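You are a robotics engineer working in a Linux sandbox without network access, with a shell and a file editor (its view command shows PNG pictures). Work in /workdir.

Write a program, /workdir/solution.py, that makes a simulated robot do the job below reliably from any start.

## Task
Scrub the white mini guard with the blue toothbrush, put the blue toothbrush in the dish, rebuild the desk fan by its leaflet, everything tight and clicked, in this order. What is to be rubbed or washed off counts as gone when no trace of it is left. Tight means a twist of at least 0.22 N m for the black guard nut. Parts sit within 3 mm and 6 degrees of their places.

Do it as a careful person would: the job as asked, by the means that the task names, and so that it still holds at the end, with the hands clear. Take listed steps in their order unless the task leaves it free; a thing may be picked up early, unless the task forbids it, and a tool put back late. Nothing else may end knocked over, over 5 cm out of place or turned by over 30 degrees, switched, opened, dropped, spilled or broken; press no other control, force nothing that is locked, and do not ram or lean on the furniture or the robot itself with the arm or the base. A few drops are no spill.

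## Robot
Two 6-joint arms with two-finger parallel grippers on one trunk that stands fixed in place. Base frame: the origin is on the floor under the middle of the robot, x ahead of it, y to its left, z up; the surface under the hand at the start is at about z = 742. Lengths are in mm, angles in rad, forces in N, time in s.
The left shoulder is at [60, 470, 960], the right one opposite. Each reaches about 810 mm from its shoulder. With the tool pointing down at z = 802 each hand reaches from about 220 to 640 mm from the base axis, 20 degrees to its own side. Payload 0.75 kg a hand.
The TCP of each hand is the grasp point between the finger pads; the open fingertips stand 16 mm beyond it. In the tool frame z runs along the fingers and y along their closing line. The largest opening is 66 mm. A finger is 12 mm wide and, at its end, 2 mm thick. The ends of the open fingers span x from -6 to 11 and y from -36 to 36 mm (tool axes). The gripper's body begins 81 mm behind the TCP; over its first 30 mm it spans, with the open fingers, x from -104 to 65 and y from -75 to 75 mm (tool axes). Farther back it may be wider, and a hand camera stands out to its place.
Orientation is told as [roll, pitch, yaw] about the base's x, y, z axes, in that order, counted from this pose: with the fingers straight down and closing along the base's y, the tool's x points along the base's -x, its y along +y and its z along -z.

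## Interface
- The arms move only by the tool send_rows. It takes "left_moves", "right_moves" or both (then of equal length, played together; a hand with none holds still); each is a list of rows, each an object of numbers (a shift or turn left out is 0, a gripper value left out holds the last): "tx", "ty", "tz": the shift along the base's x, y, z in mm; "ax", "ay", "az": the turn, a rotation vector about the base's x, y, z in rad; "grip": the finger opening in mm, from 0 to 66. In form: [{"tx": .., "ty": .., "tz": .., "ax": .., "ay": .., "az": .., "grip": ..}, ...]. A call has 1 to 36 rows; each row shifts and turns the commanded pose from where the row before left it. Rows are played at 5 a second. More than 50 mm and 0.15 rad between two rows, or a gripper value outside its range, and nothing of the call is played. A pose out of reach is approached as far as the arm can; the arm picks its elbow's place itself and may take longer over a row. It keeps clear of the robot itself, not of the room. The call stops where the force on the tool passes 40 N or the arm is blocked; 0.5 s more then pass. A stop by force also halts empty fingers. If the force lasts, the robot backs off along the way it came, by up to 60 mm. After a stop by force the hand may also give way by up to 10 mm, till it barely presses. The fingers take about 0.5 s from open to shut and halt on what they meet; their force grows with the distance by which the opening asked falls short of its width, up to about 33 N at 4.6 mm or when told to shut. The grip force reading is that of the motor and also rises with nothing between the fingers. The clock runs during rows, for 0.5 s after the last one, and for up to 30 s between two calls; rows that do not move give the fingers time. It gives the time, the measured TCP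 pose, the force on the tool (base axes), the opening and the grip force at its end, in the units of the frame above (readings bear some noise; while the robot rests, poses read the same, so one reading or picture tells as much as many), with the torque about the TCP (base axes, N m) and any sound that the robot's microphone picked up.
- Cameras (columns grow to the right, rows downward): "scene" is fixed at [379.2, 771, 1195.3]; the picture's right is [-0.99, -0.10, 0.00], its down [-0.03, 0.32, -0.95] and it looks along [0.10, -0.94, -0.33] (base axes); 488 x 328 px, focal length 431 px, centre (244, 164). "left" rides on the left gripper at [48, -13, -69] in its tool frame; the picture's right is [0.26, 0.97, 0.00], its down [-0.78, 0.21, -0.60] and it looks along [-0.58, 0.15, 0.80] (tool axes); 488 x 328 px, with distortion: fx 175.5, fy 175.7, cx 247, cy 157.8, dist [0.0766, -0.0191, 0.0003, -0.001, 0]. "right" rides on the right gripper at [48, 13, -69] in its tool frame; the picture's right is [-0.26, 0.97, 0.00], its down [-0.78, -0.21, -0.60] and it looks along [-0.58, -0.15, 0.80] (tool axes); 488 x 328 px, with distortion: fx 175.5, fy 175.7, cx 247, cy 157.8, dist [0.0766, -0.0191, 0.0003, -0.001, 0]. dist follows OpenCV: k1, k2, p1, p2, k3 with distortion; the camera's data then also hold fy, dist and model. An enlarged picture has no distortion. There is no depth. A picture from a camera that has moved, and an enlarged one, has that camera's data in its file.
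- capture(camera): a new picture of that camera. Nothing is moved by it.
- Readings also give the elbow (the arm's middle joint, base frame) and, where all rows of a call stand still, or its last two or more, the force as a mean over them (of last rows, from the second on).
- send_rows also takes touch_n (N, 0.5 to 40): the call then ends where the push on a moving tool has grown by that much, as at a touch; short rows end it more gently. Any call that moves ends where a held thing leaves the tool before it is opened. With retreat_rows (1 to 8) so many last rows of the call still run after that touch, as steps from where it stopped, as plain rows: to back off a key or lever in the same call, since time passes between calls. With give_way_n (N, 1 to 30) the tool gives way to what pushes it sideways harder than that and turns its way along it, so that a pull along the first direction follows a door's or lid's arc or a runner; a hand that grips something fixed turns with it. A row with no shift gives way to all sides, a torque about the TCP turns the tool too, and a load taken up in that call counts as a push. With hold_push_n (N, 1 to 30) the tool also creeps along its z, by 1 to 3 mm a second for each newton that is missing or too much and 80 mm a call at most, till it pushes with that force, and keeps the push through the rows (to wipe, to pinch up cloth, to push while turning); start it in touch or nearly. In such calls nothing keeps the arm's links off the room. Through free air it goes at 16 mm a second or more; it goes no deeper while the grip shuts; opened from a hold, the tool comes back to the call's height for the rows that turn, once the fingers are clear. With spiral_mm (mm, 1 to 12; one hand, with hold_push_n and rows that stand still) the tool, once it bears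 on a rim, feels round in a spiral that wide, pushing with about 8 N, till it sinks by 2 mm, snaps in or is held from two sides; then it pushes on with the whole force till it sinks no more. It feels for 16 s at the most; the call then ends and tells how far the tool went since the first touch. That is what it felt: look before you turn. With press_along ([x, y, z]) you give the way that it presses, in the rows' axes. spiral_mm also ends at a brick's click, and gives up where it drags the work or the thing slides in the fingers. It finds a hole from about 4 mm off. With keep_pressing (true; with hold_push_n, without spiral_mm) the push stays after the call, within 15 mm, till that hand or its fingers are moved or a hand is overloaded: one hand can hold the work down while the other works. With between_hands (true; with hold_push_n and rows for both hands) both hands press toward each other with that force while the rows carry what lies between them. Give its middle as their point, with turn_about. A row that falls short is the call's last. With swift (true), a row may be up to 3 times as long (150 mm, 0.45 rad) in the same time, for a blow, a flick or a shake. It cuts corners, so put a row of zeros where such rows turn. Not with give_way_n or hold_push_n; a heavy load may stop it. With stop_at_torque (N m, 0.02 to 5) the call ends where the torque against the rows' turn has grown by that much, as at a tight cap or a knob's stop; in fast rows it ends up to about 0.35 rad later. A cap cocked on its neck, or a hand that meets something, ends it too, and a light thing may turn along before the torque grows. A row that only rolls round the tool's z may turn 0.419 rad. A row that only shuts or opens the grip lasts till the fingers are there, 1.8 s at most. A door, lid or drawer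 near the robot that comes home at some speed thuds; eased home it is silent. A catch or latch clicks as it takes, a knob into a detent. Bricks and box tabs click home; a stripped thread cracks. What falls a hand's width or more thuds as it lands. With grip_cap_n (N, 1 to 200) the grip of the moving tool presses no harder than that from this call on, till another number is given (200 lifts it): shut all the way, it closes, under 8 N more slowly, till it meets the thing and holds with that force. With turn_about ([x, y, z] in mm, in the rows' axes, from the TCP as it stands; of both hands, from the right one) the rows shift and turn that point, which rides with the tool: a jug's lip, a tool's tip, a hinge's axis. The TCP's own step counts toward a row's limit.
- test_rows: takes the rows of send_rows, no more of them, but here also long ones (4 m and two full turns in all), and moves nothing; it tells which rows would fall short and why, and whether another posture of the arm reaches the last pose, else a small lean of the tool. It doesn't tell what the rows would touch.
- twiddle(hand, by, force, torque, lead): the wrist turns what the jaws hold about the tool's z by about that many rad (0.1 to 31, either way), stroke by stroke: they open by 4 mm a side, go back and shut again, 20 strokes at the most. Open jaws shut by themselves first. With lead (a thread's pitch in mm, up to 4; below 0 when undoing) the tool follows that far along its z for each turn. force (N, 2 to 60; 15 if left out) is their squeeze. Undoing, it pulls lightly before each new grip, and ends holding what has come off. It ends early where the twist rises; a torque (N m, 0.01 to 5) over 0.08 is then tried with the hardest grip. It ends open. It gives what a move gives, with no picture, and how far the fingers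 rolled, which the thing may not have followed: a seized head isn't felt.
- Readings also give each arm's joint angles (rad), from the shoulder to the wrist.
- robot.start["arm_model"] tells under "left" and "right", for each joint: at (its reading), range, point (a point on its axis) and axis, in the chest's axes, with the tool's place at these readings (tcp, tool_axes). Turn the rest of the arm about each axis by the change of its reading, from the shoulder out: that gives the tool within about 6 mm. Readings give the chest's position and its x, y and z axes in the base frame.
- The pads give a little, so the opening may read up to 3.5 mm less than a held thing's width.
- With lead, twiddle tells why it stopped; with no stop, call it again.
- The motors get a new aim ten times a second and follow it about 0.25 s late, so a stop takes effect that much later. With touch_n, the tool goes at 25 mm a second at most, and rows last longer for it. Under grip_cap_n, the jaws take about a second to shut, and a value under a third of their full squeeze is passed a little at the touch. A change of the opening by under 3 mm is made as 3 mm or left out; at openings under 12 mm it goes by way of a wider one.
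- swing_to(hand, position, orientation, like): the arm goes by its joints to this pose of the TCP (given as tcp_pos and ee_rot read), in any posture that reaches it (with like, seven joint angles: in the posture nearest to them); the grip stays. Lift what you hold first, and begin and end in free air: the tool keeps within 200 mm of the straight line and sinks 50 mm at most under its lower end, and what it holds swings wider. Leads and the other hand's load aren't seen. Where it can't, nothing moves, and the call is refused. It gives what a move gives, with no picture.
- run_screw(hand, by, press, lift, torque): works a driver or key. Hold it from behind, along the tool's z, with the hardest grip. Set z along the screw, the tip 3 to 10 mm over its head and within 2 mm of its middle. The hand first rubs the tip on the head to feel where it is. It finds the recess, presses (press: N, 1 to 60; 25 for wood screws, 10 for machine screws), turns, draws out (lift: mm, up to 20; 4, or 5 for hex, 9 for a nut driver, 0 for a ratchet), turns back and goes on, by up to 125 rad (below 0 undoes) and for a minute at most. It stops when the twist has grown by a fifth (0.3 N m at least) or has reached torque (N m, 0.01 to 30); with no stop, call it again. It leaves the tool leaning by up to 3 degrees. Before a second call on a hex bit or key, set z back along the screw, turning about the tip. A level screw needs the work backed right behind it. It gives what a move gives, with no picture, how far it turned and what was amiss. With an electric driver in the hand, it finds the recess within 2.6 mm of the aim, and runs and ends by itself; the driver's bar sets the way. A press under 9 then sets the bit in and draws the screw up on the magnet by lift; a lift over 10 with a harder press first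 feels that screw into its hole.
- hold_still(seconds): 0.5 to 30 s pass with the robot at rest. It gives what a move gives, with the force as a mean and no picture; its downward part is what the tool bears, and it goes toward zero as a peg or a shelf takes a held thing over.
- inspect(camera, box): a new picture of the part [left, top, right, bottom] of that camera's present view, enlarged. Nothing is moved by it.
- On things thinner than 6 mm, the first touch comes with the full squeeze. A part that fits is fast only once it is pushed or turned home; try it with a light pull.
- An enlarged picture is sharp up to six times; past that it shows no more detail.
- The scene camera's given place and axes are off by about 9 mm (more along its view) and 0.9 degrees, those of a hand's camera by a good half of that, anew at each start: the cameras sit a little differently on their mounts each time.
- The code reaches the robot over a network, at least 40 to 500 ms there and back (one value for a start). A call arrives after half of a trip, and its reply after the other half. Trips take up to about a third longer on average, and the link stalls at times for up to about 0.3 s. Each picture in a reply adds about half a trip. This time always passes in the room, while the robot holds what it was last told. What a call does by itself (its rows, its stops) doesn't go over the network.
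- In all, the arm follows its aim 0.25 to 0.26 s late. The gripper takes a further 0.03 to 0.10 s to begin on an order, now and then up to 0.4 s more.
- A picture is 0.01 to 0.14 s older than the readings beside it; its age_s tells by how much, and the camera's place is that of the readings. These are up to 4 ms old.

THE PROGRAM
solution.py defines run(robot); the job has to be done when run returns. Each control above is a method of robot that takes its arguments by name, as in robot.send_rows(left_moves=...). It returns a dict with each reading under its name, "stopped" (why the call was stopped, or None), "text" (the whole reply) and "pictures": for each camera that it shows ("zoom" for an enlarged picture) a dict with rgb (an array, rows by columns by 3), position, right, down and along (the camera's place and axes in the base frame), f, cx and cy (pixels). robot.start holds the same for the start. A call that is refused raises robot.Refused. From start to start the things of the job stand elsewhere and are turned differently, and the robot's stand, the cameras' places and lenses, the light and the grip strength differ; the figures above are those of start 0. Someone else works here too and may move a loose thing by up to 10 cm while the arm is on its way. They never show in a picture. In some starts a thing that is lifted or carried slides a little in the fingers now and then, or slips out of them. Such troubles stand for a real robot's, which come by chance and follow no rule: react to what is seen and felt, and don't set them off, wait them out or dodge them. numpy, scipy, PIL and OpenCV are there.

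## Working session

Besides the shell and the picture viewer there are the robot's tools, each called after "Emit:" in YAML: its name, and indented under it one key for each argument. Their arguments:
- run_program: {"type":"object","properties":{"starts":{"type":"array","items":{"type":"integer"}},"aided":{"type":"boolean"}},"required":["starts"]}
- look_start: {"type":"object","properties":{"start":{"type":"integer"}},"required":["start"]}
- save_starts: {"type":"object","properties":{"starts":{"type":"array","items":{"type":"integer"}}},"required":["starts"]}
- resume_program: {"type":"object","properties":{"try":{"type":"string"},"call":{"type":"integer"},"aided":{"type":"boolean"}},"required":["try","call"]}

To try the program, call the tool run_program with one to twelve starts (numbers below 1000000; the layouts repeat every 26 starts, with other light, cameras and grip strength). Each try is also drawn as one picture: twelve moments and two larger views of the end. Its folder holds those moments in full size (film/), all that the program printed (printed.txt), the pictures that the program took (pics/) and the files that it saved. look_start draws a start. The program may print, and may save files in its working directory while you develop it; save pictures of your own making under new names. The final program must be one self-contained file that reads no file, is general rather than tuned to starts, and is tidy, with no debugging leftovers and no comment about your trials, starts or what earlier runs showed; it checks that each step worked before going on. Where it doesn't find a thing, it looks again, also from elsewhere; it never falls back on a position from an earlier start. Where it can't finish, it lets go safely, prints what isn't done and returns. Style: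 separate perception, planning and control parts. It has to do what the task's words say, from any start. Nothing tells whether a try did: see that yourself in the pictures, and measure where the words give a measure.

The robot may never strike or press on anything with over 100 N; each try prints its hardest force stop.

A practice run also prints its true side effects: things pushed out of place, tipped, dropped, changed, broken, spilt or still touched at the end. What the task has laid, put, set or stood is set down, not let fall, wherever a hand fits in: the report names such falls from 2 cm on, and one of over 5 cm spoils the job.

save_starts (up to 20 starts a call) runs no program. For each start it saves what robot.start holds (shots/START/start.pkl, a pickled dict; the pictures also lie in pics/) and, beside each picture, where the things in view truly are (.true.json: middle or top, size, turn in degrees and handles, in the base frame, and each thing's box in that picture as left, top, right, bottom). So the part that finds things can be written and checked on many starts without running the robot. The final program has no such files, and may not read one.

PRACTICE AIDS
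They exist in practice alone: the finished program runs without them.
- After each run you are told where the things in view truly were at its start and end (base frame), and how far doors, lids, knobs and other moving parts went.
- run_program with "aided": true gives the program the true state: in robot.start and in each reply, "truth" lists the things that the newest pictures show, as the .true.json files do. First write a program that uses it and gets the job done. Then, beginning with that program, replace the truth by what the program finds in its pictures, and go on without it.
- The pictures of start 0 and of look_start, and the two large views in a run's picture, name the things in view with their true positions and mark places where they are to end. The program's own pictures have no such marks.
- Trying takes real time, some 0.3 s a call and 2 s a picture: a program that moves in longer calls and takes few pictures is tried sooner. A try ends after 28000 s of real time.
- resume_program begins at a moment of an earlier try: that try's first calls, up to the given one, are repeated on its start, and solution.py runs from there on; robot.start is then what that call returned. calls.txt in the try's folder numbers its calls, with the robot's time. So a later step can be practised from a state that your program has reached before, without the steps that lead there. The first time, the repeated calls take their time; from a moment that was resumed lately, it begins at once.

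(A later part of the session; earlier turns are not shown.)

```bash
cd /workdir && cat build.sh && wc -l src/*.py && ls dev | head -120
```

```text
#!/bin/bash
# ./build.sh final | ./build.sh [install args, e.g. "resume=('027_start14','impeller'),stop='teal'"]
cd /workdir
if [ "$1" = final ]; then cat src/*.py | grep -v '#DEV$' > solution.py; else
(echo "import os;os.environ['OMP_NUM_THREADS']=os.environ['OPENBLAS_NUM_THREADS']='1'"; cat src/*.py; echo "import sys;sys.path.insert(0,'/workdir/dev');import spy;spy.install(globals(),$1)") > solution.py; fi
mkdir -p /tmp/chk && cd /tmp/chk && python3 /workdir/solution.py
    18 src/00_head.py
   197 src/10_geometry.py
    40 src/12_solids.py
   222 src/20_views.py
   186 src/30_fit.py
   123 src/32_find.py
   235 src/35_parts.py
   130 src/38_bench.py
   376 src/50_plan.py
   265 src/60_arm.py
   315 src/70_hands.py
   350 src/80_job.py
  2457 total
S.py
__pycache__
an1.py
an10.py
an11.py
an12.py
an13.py
an14.py
an15.py
an16.py
an17.py
an2.py
an20.py
an21.py
an22.py
an23.py
an24.py
an25.py
an26.py
an27.py
an28.py
an29.py
an3.py
an30.py
an31.py
an32.py
an33.py
an34.py
an35.py
an36.py
an37.py
an4.py
an40.py
an41.py
an42.py
an43.py
an44.py
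an45.py
an46.py
an5.py
an50.py
an51.py
an52.py
an53.py
an54.py
an55.py
an6.py
an60.py
an61.py
an62.py
an63.py
an64.py
an65.py
an66.py
an67.py
an68.py
an69.py
an7.py
an70.py
an8.py
an9.py
dry.py
dryall.sh
e1.py
e2.py
e3.py
ed.py
kin.py
logs.py
plantest.py
rec.py
rig.py
rows.py
scr.py
sfm.py
show.py
sm.py
spy.py
tr.sh
util.py
x.py
```

```bash
cd /workdir && cat src/80_job.py
```

```text
# ======================================================================
# Control: the job
# ======================================================================

SHAFT_TIP, BOSS_TOP, STUD_TOP = 49.0, 19.5, 9.0
NUT_LOOSE, NUT_TIGHT, IMPELLER_LOOSE, CAP_LOOSE = 10.0, 2.7, 21.0, 42.5
NUT_PITCH, NUT_STROKE, FINAL_TWIST = 1.5, 5.6, 0.37
IN_DISH = raised(BRUSH.lying, 3)


class Job:
    """The steps of the task. Each one starts from how things stand, so that it can be tried again."""

    TRIES = 8

    def __init__(self, robot):
        self.hands = Hands(robot)
        self.bench, self.planner, self.link = self.hands.bench, self.hands.planner, self.hands.link
        self.left, self.right = self.hands.arms.values()
        self.gauged = {}
        self.dusty_level = None

    def steps(self):
        return [("find the things", self.hands.get_bearings),
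                ("scrub the white guard", self.scrub),
                ("put the toothbrush in the dish", self.stow_brush),
                ("clear the small parts from round the motor", self.clear_motor),
                ("mount the white guard", self.mount_white_guard),
                ("tighten the guard nut", self.mount_nut),
                ("click the impeller on", self.mount_impeller),
                ("mount the teal guard", self.mount_teal_guard),
                ("click the far rim cap on", functools.partial(self.mount_cap, 1)),
                ("click the near rim cap on", functools.partial(self.mount_cap, -1))]

    def run(self):
        to_do = self.steps()
        while to_do and self.persist(*to_do[0]):
            to_do.pop(0)
        self.persist("clear the hands", self.clear_hands)
        print("Not done: " + "; ".join(name for name, _ in to_do) if to_do else "The job is done.")

    def persist(self, name, step):
        for attempt in range(self.TRIES):
            try:
                if attempt:
                    self.hands.recover()
                step()
                return True
            except Trouble as trouble:
                print(f"Trying to {name}: {trouble}.")
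        return False

    def clear_hands(self):
        for arm in (self.left, self.right):
            if arm.load is not None:
                self.hands.put_back(arm.load)
        for arm in (self.left, self.right):
            self.hands.park(arm)

    def locate(self, thing):
        """Finds a thing if it is lost; a rim cap that has fallen over is stood up again."""
        for _ in range(6):
            if thing.lost:
                self.hands.search(thing)
            if thing.part is not CAP or tilt_of(thing.pose) < 0.7:
                return
            self.hands.carry(thing, self.planner.righting_leg(thing))
            thing.lost = True
        raise Trouble("the rim cap does not come to stand upright")

    def fetch(self, thing, seat):
        """Gets a thing into a hand that can bring it to its seat; returns that hand and the pose to leave it in."""
        if self.hands.holder(thing):
            self.hands.put_back(thing)
            thing.lost = True
        self.locate(thing)
        for _ in range(4):
            leg, final = self.planner.next_leg(thing, seat)
            arm = self.hands.pick(thing, leg)
            if final:
                return arm, leg.end
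            self.hands.set_down(arm, leg.end)
        raise Trouble(f"the {thing.part.name} gets no nearer to its place")

    # ---- the brush

    @property
    def brush_bed(self):
        return self.bench.dish.pose @ IN_DISH

    def fetch_brush(self):
        """Gets the brush into the right hand by its head. If it has been dropped, it is first laid on its bristles."""
        brush = self.bench.brush
        self.hands.put_back(brush)
        for _ in range(6):
            self.locate(brush)
            here, on_rest = (least(self.planner.holds(BRUSH, T, self.bench.solids(brush), sides=BRUSH.hands))
                             for T in (brush.pose, self.bench.brush_rest))
            if abs(roll_of(brush.pose)) < 0.35 and here < on_rest + 25:
                self.fetch(brush, self.brush_bed)
                return
            leg = self.planner.rescuing_leg()
            self.hands.carry(brush, leg)
            brush.lost = True
        raise Trouble("the toothbrush does not come to lie on its bristles")

    def scrub(self):
        """The left hand holds the guard and turns it, since the brush would drag it along."""
        guard = self.bench.white
        self.hands.put_back(guard)
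        self.locate(guard)
        if leg := self.planner.scrubbing_leg():
            self.hands.carry(guard, leg)
        force, dusty_before = 4.5, math.inf
        for _ in range(16):
            if not (spots := self.look_for_dust()):
                return
            if len(spots) >= dusty_before:
                force = min(force + 1.5, 9.0)
                self.hands.put_back(self.bench.brush)
            leg, strokes = self.prepare_brush(spots)
            dusty_before = len(spots) if strokes else math.inf
            self.hands.turn_in_place(self.hands.pick(guard, leg), inverse(leg.start) @ leg.end)
            for stroke in strokes:
                self.rub([guard.pose @ inverse(leg.end) @ T for T in stroke.ends], force)
            self.hands.release(self.hands.use("left"), guard.pose)
        raise Trouble("the dust does not come off")

    def look_for_dust(self):
        guard, arm = self.bench.white, self.hands.use("left")
        levels = np.full(DUST_BINS, math.nan)
        for turn in (0.0, 0.9, -0.9):
            self.hands.face(arm, guard.pose[:3, 3], 250, turn, 0.0, 0.17)
            self.hands.match(guard, [self.hands.glance(arm, guard)], leeway(5, 0.5, 0.02, 0.08), 16)
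            levels = np.where(np.isnan(levels), dustiness(arm.close_up(guard.pose[:3, 3], 82), guard.pose), levels)
            if np.isnan(levels).sum() <= 2:
                self.dusty_level = self.dusty_level or np.nanmedian(levels)
                return dust_spots(np.nan_to_num(levels), 0.55 * self.dusty_level)
        raise Trouble("part of the white guard can't be seen")

    def prepare_brush(self, spots):
        """Sees to it that the right hand holds the brush well by its head; returns the hold and the strokes to make.

        Rubbing shifts the brush in the fingers. Once that hinders the strokes, it is set down and taken anew.
        """
        brush, arm = self.bench.brush, self.right
        fresh = min(BRUSH.grasps, key=lambda grasp: grasp.cost).tool
        for _ in range(4):
            if just_taken := arm.load is not brush:
                self.fetch_brush()
            self.hands.check_grasp(arm)
            slid = apply(arm.grasp, [2.5, 0, 16]) - BRUSH_HEAD
            say('   grasp',slid,'%.2f'%math.asin(-arm.grasp[0,2]),'spots',np.degrees(spots).round()) #DEV
            if abs(slid[0]) < 7 and -6.5 < slid[2] < 5 and abs(arm.grasp[0, 2]) < 0.28:
                leg, strokes = self.planner.scrubbing_hold(arm.grasp, spots)
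                if strokes or just_taken or not self.planner.scrubbing_hold(fresh, spots)[1]:
                    return leg, strokes
            self.hands.put_back(brush)
        raise Trouble("the toothbrush keeps sliding in the fingers")

    def rub(self, ends, force, count=14):
        """Brushes to and fro between two poses of the brush."""
        arm = self.right
        near, far = (T @ arm.grasp for T in ends)
        self.hands.travel(arm, raised(near, 25))
        arm.reach(raised(near, 8), 8, 2)
        arm.line(near, 4)
        joints = [arm.kin.joints(T) for T in between(near, far, 9, 1) + between(far, near, 9, 1)]
        arm.send(arm.aims(np.tile(joints, (count, 1)) + force * arm.yielding()))
        say('   rub',difference(arm.pose,near)[:3],arm.reading('ft_force'),'tilt %.2f'%tilt_of(ends[0]),difference(self.left.pose,self.bench.white.pose@self.left.grasp)[:3]) #DEV
        arm.line(raised(near, 25), 8)

    def stow_brush(self):
        brush, dish, arm = self.bench.brush, self.bench.dish, self.hands.use("right")
        if arm.load is not brush:
            self.locate(brush)
            if self.brush_in_dish():
                return
            self.fetch_brush()
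        self.locate(dish)
        self.hands.face(arm, dish.middle, 260)
        self.hands.match(dish, [self.hands.glance(arm, dish)], leeway(4, 0.5, 0.003, 0.03))
        self.hands.set_down(arm, min(alike(DISH, dish.pose, 2), key=lambda T: strain(arm.kin, T @ IN_DISH @ arm.grasp)) @ IN_DISH)
        self.hands.measure(arm, brush, leeway(4, 3, 0.05, 0.04))
        if not self.brush_in_dish():
            raise Trouble("the toothbrush does not lie in the dish")

    def brush_in_dish(self):
        ends = apply(inverse(self.bench.dish.pose) @ self.bench.brush.pose, [(-93, 0, 23), (93, 0, 14)])
        return (np.abs(ends) < [110, 24, 22]).all()

    # ---- the fan

    def gauge(self, base):
        """Has each hand measure a part that others are to be mounted on."""
        for side in SIDES:
            self.hands.measure(self.hands.use(side), base, leeway(3, 2, 0.005, 0.03))
            self.gauged[side, base] = base.pose

    def seat(self, base, height, along=0.0):
        """The pose on the motor's top, or on the white guard, that is so high and so far toward the motor's neck."""
        way = math.copysign(1, base.pose[:3, 0] @ self.bench.motor.pose[:3, 0])
        return base.pose @ pose(p=[way * along, 0, height + (MOTOR_TOP if base.part is MOTOR else 0)])

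    def mount(self, thing, base, seat, gates):
        """Fetches a part and lowers it onto its seat; returns the arm, which still holds it."""
        arm, end = self.fetch(thing, seat)
        self.hands.fit_on(arm, self.gauged[arm.side, base] @ inverse(base.pose) @ end, gates)
        thing.mounted = True
        return arm

    def confirm(self, arm, thing, seat, height=2.5):
        """Checks that a part sits on its seat, as an arm sees them."""
        thing.mounted = False
        self.hands.measure(arm, thing, leeway(3, 3, 0.03, 0.03))
        off = inverse(seat) @ thing.pose
        turn = abs(wrap(yaw_of(off), thing.part.period)) if thing.part.period else 0
        if norm(off[:2, 3]) > 3 or abs(off[2, 3]) > height or max(tilt_of(off), turn) > 0.09:
            raise Trouble(f"the {thing.part.name} does not sit in its place")
        thing.mounted = True

    def clear_motor(self):
        bench = self.bench
        cover = np.vstack([placed(WHITE_GUARD.solids, self.seat(bench.motor, 0)),
                           placed(TEAL_GUARD.solids, self.seat(bench.motor, TAB_TOP))])
        seats = [self.seat(bench.motor, NUT_LOOSE)] + [self.seat(bench.motor, CAP_LOOSE, s * PIN_REACH) for s in BOTH]
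        for thing, seat in zip([bench.nut, *bench.caps], seats):
            self.hands.put_back(thing)
            self.locate(thing)
            if leg := self.planner.clearing_leg(thing, seat, cover):
                self.hands.carry(thing, leg)
        self.locate(bench.motor)
        self.gauge(bench.motor)

    def mount_white_guard(self):
        guard, motor = self.bench.white, self.bench.motor
        seat = self.seat(motor, 0)
        if not guard.mounted:
            self.hands.release(self.mount(guard, motor, seat, [BOSS_TOP, STUD_TOP]))
        self.confirm(self.hands.use("right"), guard, seat)

    def mount_nut(self):
        nut, motor = self.bench.nut, self.bench.motor
        if not nut.mounted:
            self.hands.release(self.mount(nut, motor, self.seat(motor, NUT_LOOSE), [BOSS_TOP - NUT_LOOSE]))
        arm = self.hands.use("right")
        self.confirm(arm, nut, self.seat(motor, (NUT_LOOSE + NUT_TIGHT) / 2), 6.5)
        self.run_nut_down(arm)
        self.tighten_nut(arm)
        nut.pose = self.seat(motor, NUT_TIGHT)
        self.confirm(arm, nut, nut.pose)
        self.gauge(self.bench.white)

    def over_nut(self, arm, roll):
        """The upright tool pose that grips the nut's top, above the studs, at this roll of the wrist."""
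        tips = self.seat(self.bench.motor, STUD_TOP + 3)[:3, 3]
        tips[2] = max(tips[2], self.bench.nut.pose[2, 3] + 6)
        return pose(tool_rotation(bearing(tips - arm.kin.shoulder) - roll), tips + 16 * UP)

    def approach_nut(self, arm, roll):
        arm.set_fingers(66)
        self.hands.travel(arm, raised(self.over_nut(arm, roll), 45))
        arm.reach(raised(self.over_nut(arm, roll), 16), 10, 1.5)
        arm.line(self.over_nut(arm, roll), 6)

    def grip_nut(self, arm, roll, force):
        goal = self.over_nut(arm, roll)
        for _ in range(3):
            arm.settle(goal, 0.8)
            arm.come_to_rest()
            if norm(difference(arm.pose, goal)[:3]) < 2.5:
                break
        arm.set_fingers(0, force)
        if abs(arm.opening - NUT.width) > 3:
            arm.set_fingers(66)
            raise Trouble("the fingers have missed the nut")

    def run_nut_down(self, arm):
        """Spins the nut in a light grip until it bears; the open fingers go back outside the studs."""
        nut = self.bench.nut
        self.approach_nut(arm, -NUT_STROKE / 2)
        for _ in range(12):
            self.grip_nut(arm, -NUT_STROKE / 2, 12)
            stopped = arm.roll(NUT_STROKE, 0.41, stop_at_torque=0.15)
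            if stopped:
                arm.relax()
            arm.set_fingers(66)
            if stopped or arm.roll(-NUT_STROKE, 0.41):
                arm.line(raised(arm.pose, 30))
                return
            nut.pose = raised(nut.pose, -NUT_PITCH * NUT_STROKE / (2 * math.pi))
        raise Trouble("the nut turns without getting tight")

    def tighten_nut(self, arm):
        self.approach_nut(arm, -1.0)
        self.grip_nut(arm, -1.0, 200)
        twist = 0.0
        for count in range(45):
            stopped = arm.roll(0.025 if count < 3 or twist > 0.12 else 0.07, 0.04)
            twist = arm.reading("moment")[2]
            if stopped or twist > FINAL_TWIST:
                break
        above_studs = arm.pose[2, 3] - 16 > self.seat(self.bench.motor, STUD_TOP - 1)[2, 3]
        arm.relax()
        arm.set_fingers(66)
        arm.line(raised(arm.pose, 45))
        if twist < 0.8 * FINAL_TWIST or not above_studs:
            raise Trouble("the nut is not tight yet")

    def click_home(self, thing):
        """Presses a mounted part down until it snaps: in the grip first, then with the fingertips."""
        def snapped():
            return "snap" in "".join(self.link.sounds).rpartition("pop")[2]

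        if arm := self.hands.holder(thing):
            arm.press(19, snapped)
            self.hands.release(arm)
        else:
            self.hands.measure(self.hands.watcher(thing.middle), thing, leeway(2, 1, 0.005, 0.001))
        if not snapped() and (touch := self.planner.pressing_touch(thing)):
            arm = self.hands.touch(*touch)
            arm.press(34, snapped)
            arm.line(raised(arm.pose, 25))
        if not snapped():
            raise Trouble(f"the {thing.part.name} has not clicked")

    def mount_impeller(self):
        impeller, motor = self.bench.impeller, self.bench.motor
        if not impeller.mounted:
            self.link.sounds.clear()
            self.mount(impeller, motor, self.seat(motor, IMPELLER_LOOSE), [SHAFT_TIP - IMPELLER_LOOSE])
        self.click_home(impeller)

    def mount_teal_guard(self):
        guard, white = self.bench.teal, self.bench.white
        seat = self.seat(white, TAB_TOP)
        if not guard.mounted:
            self.hands.release(self.mount(guard, white, seat, [16]))
        self.confirm(self.hands.use("right"), guard, seat)

    def mount_cap(self, end):
        cap, white = self.bench.caps[end < 0], self.bench.white
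        if not cap.mounted:
            self.link.sounds.clear()
            self.mount(cap, white, self.seat(white, CAP_LOOSE, end * PIN_REACH), [11.5])
        self.click_home(cap)


def run(robot):
    Job(robot).run()
```

```bash
cd /workdir && cat src/35_parts.py src/38_bench.py
```

```text
# ======================================================================
# Perception: the parts, each with its origin under its middle
# ======================================================================

Grasp = collections.namedtuple("Grasp", "tool cost")
GOOD_FIT = 0.4


@dataclasses.dataclass(eq=False)
class Part:
    name: str
    radius: float
    height: float
    period: float           # the turn after which it looks the same; 0 if it is round
    pattern: list           # marks by which it is found
    edges: np.ndarray       # edges by which it is measured
    solids: list
    grasps: tuple = ()
    width: float = 0.0      # the fingers' opening when they hold it
    opening: float = 0.0    # their opening when they come and go
    hands: tuple = SIDES    # those that may bring it to its place
    sure_fit: float = GOOD_FIT                                     # the rating that tells it from other things
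    lying: np.ndarray = dataclasses.field(default_factory=pose)    # its pose on a level surface
    tumbles: tuple = (pose(),)                                     # how it may have turned over from there
    fallen_pattern: list = None                                    # marks that it shows in all those poses

    @property
    def yaws(self):
        """The turns at which to try its pattern."""
        return np.arange(0, self.period, 6 / self.radius) if self.period else [0.0]

    def rating(self, fit):
        return fit.share

    def fit_near(self, guess, views, freedom, reach=10.0):
        return fit_edges(self.edges, guess, views, freedom, reach)

    def fit_standing(self, guess, views):
        return self.fit_near(guess, views, leeway(4, 2, 0.005, 0.04 if self.period else 0.001))

    def fit_tumbled(self, guess, views, floor):
        """The best fit if the part may lie aslant, at another height or turned over, though most likely flat on the floor."""
        views = sorted(views, key=lambda view: -view.shows(apply(guess, self.edges[None, :, :3])).mean().round(1))[:6]
        fits = [fit_loosely(self.edges, guess @ tumble, views) for tumble in self.tumbles]
        best = max([self.fit_standing(guess, views)] + fits, key=self.rating)
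        x, y, _ = apply(best.pose, self.height / 2 * UP)
        flat = self.fit_standing(upright([x, y, floor], yaw_of(best.pose)) @ self.lying, views)
        return flat if self.rating(flat) > max(self.sure_fit, self.rating(best) - 0.03) else best


CAP_MIDDLE = 8 * UP


def tipped_cap(yaw, tilt):
    return pose(rot_z(yaw) @ rot_y(tilt), CAP_MIDDLE) @ pose(p=-CAP_MIDDLE)


class Cap(Part):
    """A rim cap. Its outline is the same either way up, so that only the hole in its bottom tells its ends apart."""

    def fit_tumbled(self, guess, views, floor):
        fit = super().fit_tumbled(upright(apply(guess, CAP_MIDDLE) - CAP_MIDDLE), views, floor)
        axis = fit.pose[:3, 2] * (1 if sum(self.right_way_round(fit.pose, view) for view in views) >= 0 else -1)
        tilt = math.acos(np.clip(axis[2], -1, 1))
        aslant = wrap(tilt, math.pi / 2)
        tipped = tipped_cap(bearing(axis), tilt - aslant * (abs(aslant) < 0.3))
        return fit._replace(pose=shifted(tipped, apply(fit.pose, 0.9 * CAP_MIDDLE) + 0.8 * axis - CAP_MIDDLE))

    @staticmethod
    def right_way_round(T, view):
        """Positive if the end that the view shows looks as it should at this pose, else negative."""
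        facing = unit(view.eye - apply(T, CAP_MIDDLE)) @ T[:3, 2]
        rings = apply(T, [r * spokes(12) + 15 * (facing > 0) * UP for r in (5.5, 1.5)])
        edge, middle = np.percentile(view.sample(view.log_colour, rings) @ LIGHT, 30, axis=1)
        say('    end %.2f %.2f'%(facing,edge-middle)) if view.lens.focal[0]>400 else 0 #DEV
        return facing * np.clip(0.15 - (edge - middle), -0.15, 0.15) * view.shows(rings).all()


@dataclasses.dataclass(eq=False)
class Guard(Part):
    """A wire guard. Its rings match at any turn, so that only its two tabs tell how it is turned."""

    hub: list = None
    rim: list = None

    def rating(self, fit):
        return min(fit.share, fit.turn_share + 0.15)

    def best_turn(self, T, views, limit):
        return max((fit_edges(self.edges, T @ pose(rot_z(turn)), views, leeway(1, 0.5, 0.005, 0.03), 5)
                    for turn in np.arange(0.05 - limit, limit, 0.1)), key=lambda fit: fit.turn_share)

    def fit_near(self, guess, views, freedom, reach=10.0):
        """The best fit near a guess, or at another turn if the tabs clearly match better there."""
        fit = super().fit_near(guess, views, freedom, reach)
        turned = self.best_turn(fit.pose, views, 0.5) if fit.share > GOOD_FIT else fit
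        return turned if turned.turn_share > fit.turn_share + 0.26 / len(views) else fit

    def leaning_fits(self, foot, views):
        """Fits for the guard if it leans on something that stands at `foot`."""
        for guess in leaning_hubs(self.hub, foot, views):
            shown = {view: view.shows(apply(guess, self.edges[None, :, :3])).mean() for view in views
                     if unit(view.eye - guess[:3, 3]) @ guess[:3, 2] > 0.28}
            if len(best := sorted((view for view in shown if shown[view] > 0.3), key=shown.get)[-6:]) > 1:
                fit = fit_edges(self.edges, slant_about_hub(self.hub, self.rim, guess, best), best, leeway(3, 3, 0.05, 0.001))
                yield self.best_turn(fit.pose, best, math.pi / 2)


def round_grasps(z, leans, yaws=(0.0,)):
    """Grasps across a round part, down to the height z; a hand that leans far forward has its camera too low to see it well."""
    return tuple(Grasp(fingertip([0, 0, z], lean, yaw), 3 * lean ** 2 + 30 * max(0.0, lean - 0.6))
                 for lean in leans for yaw in yaws)


MOTOR_TOP, TAB_TOP, PIN_REACH = 94.5, 38.0, 113.0
SMALL_LEANS = (-0.15, 0, 0.15, 0.3, 0.45, 0.6, 0.75)

MOTOR = Part(
    "motor", 80, 144, 2 * math.pi,
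    halo(LIGHT, 0.6, 95, 36, 48, 16) + stripe(LIGHT, 0.5, 38, (62, 70, 78), 3, 22),
    np.vstack([ring(LIGHT, 41.4, MOTOR_TOP, 60, side=FAR), ring(LIGHT, 41.4, MOTOR_TOP, 32, side=NEAR),
               rod(DARK, (0, 0, MOTOR_TOP + 21), (0, 0, MOTOR_TOP + 30), 3, 4)]
              + [rod(DARK, (27 * s, 0, MOTOR_TOP + 1), (27 * s, 0, MOTOR_TOP + 6), 2.5, 2) for s in BOTH]
              + [ring(LIGHT, 2.6, 11.5, 6, 46 * s, 46 * t) for s in BOTH for t in BOTH]),
    [solid(0, 12, half=(58, 58)), solid(0, 66, half=(22, 57)), solid(0, MOTOR_TOP, r=42),
     solid(28, 56, 52, r=12.5), solid(20, 47, 70, r=12.5), solid(9, 37, 86, r=12.5),
     solid(90, 144, r=12), solid(90, 103, half=(27, 0), r=2.5)])

WHITE_HUB = halo(LIGHT, 0.5, 3, 31, 44, 10) + halo(LIGHT, 0.4, 3, 19, 5, 6)

WHITE_GUARD = Guard(
    "white mini guard", 122, 38, math.pi,
    WHITE_HUB + stripe(LIGHT, 0.4, 38, (-119, -108, 108, 119), 5, 17),
    np.vstack([ring(LIGHT, 37.1, 2, 48), ring(LIGHT, 100, 36, 48, wire=2.1), ring(LIGHT, 74, 6, 24, wire=1.3)]
              + [flanks(LIGHT, (x, x + 15), 9, TAB_TOP) for x in (103, -118)]
              + [rod(DARK, (PIN_REACH * s, 0, TAB_TOP), (PIN_REACH * s, 0, 46), 3, 4) for s in BOTH]
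              + [ring(DARK, 3.4, 2, 8, 27 * s) for s in BOTH]),
    [solid(0, 3, r=37), solid(3, 7, r=75), solid(6, 14, r=86, hole=79), solid(10, 22, r=94, hole=87), solid(18, 38, r=102, hole=95)]
    + [solid(33, TAB_TOP, 111 * s, half=(11, 9)) for s in BOTH] + [solid(TAB_TOP, 54, PIN_REACH * s, r=3) for s in BOTH],
    tuple(Grasp(pose(rot_z(0.5 + math.pi * k / 4)) @ pose(rot_y(0.43), [100, 0, 36]) @ pinch([0, 0, 0], lean, s * math.pi / 2, 20),
                8 * lean ** 2) for k in range(4) for s in BOTH for lean in (0, 0.25, 0.5)),
    width=2.1, opening=26, hub=WHITE_HUB, rim=halo(LIGHT, 0.3, 36, 100, 107, 24))

TEAL_RIM = halo(TEAL, 0.4, 3, 100, 109, 16) + stripe(TEAL, 0.5, 3, (-118, -109, 109, 118), 4, 17)

TEAL_GUARD = Guard(
    "teal front guard", 122, 46, math.pi, TEAL_RIM,
    np.vstack([ring(-TEAL, 14.3, 46, 30), ring(TEAL, 100.3, 2, 48, wire=2.5), ring(TEAL, 74, 25, 16, wire=1.4)]
              + [ring(tone, r, z, 16, PIN_REACH * s, side=side) for s in BOTH
                 for tone, r, z, side in ((TEAL, 9, 4, FAR), (TEAL, 9, 0, NEAR), (-TEAL, 4.1, 4, NEAR))]),
    [solid(0, 12, r=103), solid(10, 22, r=94), solid(20, 28, r=78), solid(26, 33, r=48), solid(32, 46, r=19)]
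    + [solid(0, 4, PIN_REACH * s, r=9) for s in BOTH],
    round_grasps(35, (0, 0.3, 0.45, 0.6, 0.7, -0.6, -0.7, -0.8, -0.9, -1.0), np.arange(12) * math.pi / 12),
    width=36, opening=58, fallen_pattern=TEAL_RIM + halo(TEAL, 0.7, 45, 17, 6, 20),
    hub=halo(TEAL, 0.7, 45, 17, 6, 8) + halo(LIGHT, 0.7, 45, 6, 17, 8), rim=halo(TEAL, 0.42, 2, 100, 107, 24))

IMPELLER = Part(
    "yellow impeller", 24, 40, 0,
    halo(YELLOW, 0.4, 20, 66, 84, 24) + halo(YELLOW, 0.5, 38, 10, 100, 12),
    np.vstack([ring(LIGHT, 18, 40, 24, side=NEAR), ring(DARK, 15.8, 40), ring(LIGHT, 10.1, 40, 24), ring(DARK, 3.3, 40, 12)]),
    [solid(0, 40, r=18), solid(1, 22, r=76)],
    round_grasps(26, (0, 0.2, 0.4, 0.55, 0.7, 0.8, 0.9)), width=34.3, opening=56, sure_fit=0.48)

NUT = Part(
    "black guard nut", 24, 14, 0,
    halo(BLACK, 0.3, 13, 17, 27, 16) + halo(BLACK, 0.15, 13, 16, 3, 8) + halo(GREY, 0.1, 13, 17, 27, 8),
    drum(BLACK, 20.8, 0, 14, 48), [solid(0, 14, r=21)],
    round_grasps(4.5, SMALL_LEANS), width=40.6, opening=53, sure_fit=0.45)

CAP = Cap(
    "orange rim cap", 12, 16, 0,
    halo(ORANGE, 0.45, 15, 4, 16) + halo(RED, 0.16, 15, 4, 16),
    drum(ORANGE, 7.9, 0, 14.4), [solid(0, 16, r=8)],
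    round_grasps(5.5, SMALL_LEANS), width=14.8, opening=26, sure_fit=0.57,
    tumbles=(pose(), *(tipped_cap(k * math.pi / 12, math.pi / 2) for k in range(12))))
FALLEN_CAP = dataclasses.replace(CAP, grasps=[Grasp(pinch(CAP_MIDDLE, s * lean, 0, 3), 0) for lean in np.arange(0.57, 2.6, 0.1) for s in BOTH])

BRUSH_HEAD = np.array([85.0, 0.0, 8.7])
BRISTLE_TIP = np.array([94.0, 0.0, 3.0])
BRUSH_AXIS = pose(rot_y(0.08), [0, 0, 20])
HANDLE_AXIS = pose(p=[0, 0, 23.8])
BRUSH_SECTIONS = [(-92, 23.5, 1.9, 1.6), (-82, 23.6, 4.4, 3.1), (-70, 23.8, 6.0, 4.4), (-55, 23.9, 7.1, 4.8),
                  (-31, 23.8, 5.9, 4.4), (-9, 24.0, 6.9, 3.8), (10, 23.7, 5.0, 3.6), (21, 21.7, 3.5, 3.2),
                  (32, 17.3, 3.4, 2.9), (40, 14.5, 3.5, 2.9), (56, 13.8, 3.9, 2.5), (68, 13.5, 6.4, 2.5), (87, 13.3, 6.5, 2.7)]


def brush_roll(angle, axis=BRUSH_AXIS):
    return axis @ pose(rot([angle, 0, 0])) @ inverse(axis)


BRUSH = Part(
    "blue toothbrush", 98, 28, 2 * math.pi,
    stripe(BLUE, 0.9, 20, (-80, -60, -40, -20, 0), 3, 14) + stripe(BLUE, 0.9, 11, (45, 68, 84), 1.5, 14)
    + marks(BLUE, 0.8, 20, [(-82, 0), (84, 0), (-42, 5), (-42, -5)], [(-106, 0), (108, 0), (42, 6), (42, -6)]),
    np.vstack([spine(BLUE, BRUSH_SECTIONS, 5), ring(BLUE, 5.5, 14, 16, 88.5)[[-3, -2, -1, 0, 1, 2]],
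               ring(BLUE, 1.0, 23.2, 8, -93.3)[3:5]]),
    [solid(20, 28, x, half=(6, 0), r=6) for x in (-83, -59, -35, -11, 13)]
    + [solid(12, 23, 35, half=(6, 0), r=4), solid(11, 17, 55, half=(6, 0), r=4), solid(3, 17, 80, half=(9, 0), r=6)],
    tuple(Grasp(pinch(BRUSH_HEAD, lean, math.pi + skew), 20 * abs(lean - 0.03) + 50 * abs(skew))
          for lean in np.arange(0.1, -0.3, -0.07) for skew in (0, 0.05, -0.05)),
    width=11.0, opening=28, hands=("right",), lying=pose(rot_y(-0.11), [0, 0, -9]),
    tumbles=tuple(BRUSH_AXIS @ pose(rot_z(yaw)) @ inverse(BRUSH_AXIS) @ brush_roll(k * math.pi / 2)
                  for yaw in (0, math.pi) for k in range(4)),
    fallen_pattern=stripe(BLUE, 0.7, 9, (-84, -74, -62, -50, 28, 34, 50, 62, 74, 84), 0.5, 14)
    + marks(BLUE, 0.7, 9, [(84, 0), (-84, 0)] * 2, [(102, 3), (-102, 3), (102, -3), (-102, -3)]))


def rolled_brush(roll):
    """The brush as a part that lies rolled by this angle and is carried by its handle."""
    grasps = [Grasp(HANDLE_AXIS @ pose(rot([-roll, 0, 0])) @ pinch([x, 0, 0], lean, yaw, 2.5), 3 * lean ** 2 + abs(x + 30) / 15)
              for x, lean, yaw in itertools.product((-48, -30, -10), np.arange(-0.75, 0.8, 0.25), (0, math.pi))]
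    return dataclasses.replace(BRUSH, grasps=grasps, hands=SIDES, lying=BRUSH.lying @ brush_roll(roll))


DISH = Part(
    "dish", 116, 13, math.pi,
    stripe(LIGHT, 0.4, 3, (-90, -45, 0, 45, 90), 17, 35)
    + marks(LIGHT, 0.4, 3, [(99 * s, 10 * t) for s in BOTH for t in BOTH], [(119 * s, 10 * t) for s in BOTH for t in BOTH]),
    np.vstack([rod(LIGHT, (-100, 28 * s, 12), (100, 28 * s, 12), 1.3, 12) for s in BOTH]
              + [rod(LIGHT, (111 * s, -20, 12), (111 * s, 20, 12), 1.3, 5) for s in BOTH]),
    [solid(0, 3, half=(110, 27)), solid(0, 13, half=(100, 17), r=13, hole=7)])

BRUSH_REST = [solid(0, 6, -26, half=(47, 13)), solid(0, 19, -66, half=(4, 13)), solid(0, 19, 10, half=(4, 13))]

# The leaflets and the other jobs' gear stand round the mat; both are given from the motor.
MAT = np.array([[-170.0, -185.0], [350.0, 420.0]])
SURROUNDINGS = [block((foot + step, 600), ys, 1.75 * next_step)
                for foot, ys in ((348, (-112, 316)), (196, (447, 900)))
                for step, next_step in itertools.pairwise((0, 15, 35, 60, 85, 115, 160))]
SURROUNDINGS += [block((-170, 55), (432, 900), 30), solid(0, 9, 120, 467, r=35), solid(0, 68, 120, 467, r=27),
                 solid(0, 150, 120, 467, r=12), block((-60, 600), (570, 900), 105),
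                 block((-10, 600), (-900, -210), 10), block((-10, 600), (-900, -360), 80)]
ROBOT_STAND = block((-300, 182), (-700, 700), 835)


# ======================================================================
# Perception: what lies where
# ======================================================================

@dataclasses.dataclass(eq=False)
class Thing:
    part: Part
    pose: np.ndarray = None
    came_from: np.ndarray = None
    lost: bool = False
    mounted: bool = False

    @property
    def middle(self):
        return apply(self.pose, 0.6 * self.part.height * UP)


def inside(area, points):
    return ((points[..., :2] > area[0]) & (points[..., :2] < area[1])).all(-1)


class Bench:
    """The things of the job, as they were last seen."""

    AREA = np.array([[200.0, -500.0], [870.0, 480.0]])

    def __init__(self):
        self.things = [Thing(part) for part in (MOTOR, WHITE_GUARD, TEAL_GUARD, IMPELLER, BRUSH, DISH, NUT, CAP, CAP)]
        self.motor, self.white, self.teal, self.impeller, self.brush, self.dish, self.nut, *self.caps = self.things
        self.plane = np.array([0.0, 0.0, TABLE_Z])
        self.fixtures = np.array([ROBOT_STAND])
        self.brush_rest = None

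    def floor(self, p):
        return self.plane @ [p[0] - 500, p[1], 1]

    def standing(self, p, yaw=0.0):
        return upright([p[0], p[1], self.floor(p)], yaw)

    def solids(self, *without):
        return np.vstack([self.fixtures] + [placed(t.part.solids, t.pose) for t in self.things
                                            if t.pose is not None and t not in without])

    def on_mat(self, points):
        return self.motor.pose is None or inside(self.motor.pose[:2, 3] + MAT, points)

    def behind_motor(self, eye, points):
        """Which of these points near the table the motor hides from an eye."""
        if self.motor.pose is None:
            return np.False_
        start, ray = points - self.motor.pose[:3, 3], eye - points
        passes = [norm((start + ray * (z - start[..., 2:]) / ray[..., 2:])[..., :2]) for z in (45, 70, MOTOR_TOP)]
        return (np.min(passes, axis=0) < 48) & (start[..., 2] < 30)

    def levelled(self, part, T):
        """A measured pose, made exactly level if the part lies on the mat."""
        foot = T @ inverse(part.lying)
        on_mat = tilt_of(foot) < 0.03 + 1.5 / part.radius and abs(foot[2, 3] - self.floor(foot[:3, 3])) < 4
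        return upright(foot[:3, 3], yaw_of(foot)) @ part.lying if on_mat else T

    def best_match(self, thing, matches, views, fitting):
        """The pose, of those where a thing's pattern matches, that its edges bear out best; None if there is none."""
        part, best, found = thing.part, 0.17, None
        twins = [t.pose for t in self.things if t.part is part and t is not thing and t.pose is not None]
        for score, guess in sorted(matches, key=lambda match: -match[0]):
            top = apply(guess, part.height * UP)
            if score > max(0.46, math.sqrt(best)) and gaps(top[None], self.fixtures).min() > -6:
                fit = fitting(guess, [view for view in views if not self.behind_motor(view.eye, top)] or views)
                worth = score ** 2 * part.rating(fit) * (part.rating(fit) > part.sure_fit)
                if worth > best and all(norm(difference(fit.pose, twin)[:3]) > 14 for twin in twins):
                    best, found = worth, fit.pose
        return found

    def find_again(self, thing, wide, narrow, area):
        """The pose in an area of a thing that may have been moved or dropped, even onto something; None if it isn't there."""
        part, matches = thing.part, []
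        pattern, rim = part.fallen_pattern or part.pattern, part.radius + 80
        for height in (0, 20, 45, 75, 105, 135):
            mosaic = Mosaic(wide, area[0] - rim, area[1] + rim, self.plane[2] + height, self.behind_motor)
            matches += mosaic.matches(pattern, part.yaws, 3 if height else 6, functools.partial(inside, area))
        matches = [home_in(pattern, guess, wide) for _, guess in sorted(matches, key=lambda match: -match[0])[:14]]
        matches = [(score, T @ part.lying) for score, T in matches]
        if isinstance(part, Guard):
            matches += [(fit.share, fit.pose) for fit in part.leaning_fits(self.motor.pose[:3, 3], narrow)]
        return self.best_match(thing, matches, narrow, functools.partial(part.fit_tumbled, floor=self.floor(area.mean(0))))

    def take_stock(self, wide, narrow):
        """Finds the things that are still missing in the views of a survey."""
        mosaic = Mosaic(wide, *self.AREA, self.plane[2], self.behind_motor)
        for thing in self.things:
            if thing.pose is None:
                matches = mosaic.matches(thing.part.pattern, thing.part.yaws, 12, self.on_mat)
                thing.pose = self.best_match(thing, matches, narrow, thing.part.fit_standing)
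        return [t for t in self.things if t.pose is None]

    def furnish(self):
        """Sets the table's plane and the fixed obstacles, once every thing has been found."""
        feet = np.array([t.pose[:3, 3] for t in (self.motor, self.white, self.teal, self.impeller, self.nut)])
        rows = np.vstack([np.column_stack([feet[:, :2] - [500, 0], np.ones(len(feet))]), 120 * np.eye(3)[:2]])
        self.plane = np.linalg.lstsq(rows, np.r_[feet[:, 2], 0, 0], rcond=None)[0]
        for thing in (self.nut, *self.caps):
            thing.pose = self.standing(thing.pose[:3, 3])
        self.brush_rest = self.brush.pose
        self.fixtures = np.vstack([ROBOT_STAND, placed(SURROUNDINGS, upright(self.motor.pose[:3, 3])),
                                   placed(BRUSH_REST, self.brush_rest)])


DUST_BINS, SPOT_WIDTH = 60, 6.7


def dustiness(view, guard):
    """For each of the white guard's spokes, how much its picture varies along it; NaN where it is hidden."""
    points = apply(guard, np.arange(45, 68, 0.5)[:, None, None] * spokes(12 * DUST_BINS) + 4 * UP)
    grey, seen = ndimage.uniform_filter(view.sample(view.log_colour, points).mean(-1), 2), view.shows(points)
    seen = seen[4:] & seen[:-4]
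    change, share = (x.mean(0).reshape(DUST_BINS, -1).mean(1) for x in (np.abs(grey[4:] - grey[:-4]) * seen, seen))
    return np.where(share > 0.3, change / np.maximum(share, 0.3), math.nan)


def dust_spots(levels, threshold):
    """Angles on the white guard at which to brush, spread over each dusty arc."""
    dusty = ndimage.median_filter(levels, 5, mode="wrap") > threshold
    first, spots = int(np.argmin(dusty)), []
    for arc, in ndimage.find_objects(ndimage.label(np.roll(dusty, -first))[0]):
        length = arc.stop - arc.start
        count = max(1, round(length / SPOT_WIDTH))
        spots += [(first + arc.start + length * (i + 0.5) / count) * 2 * math.pi / DUST_BINS for i in range(count)]
    return spots
```

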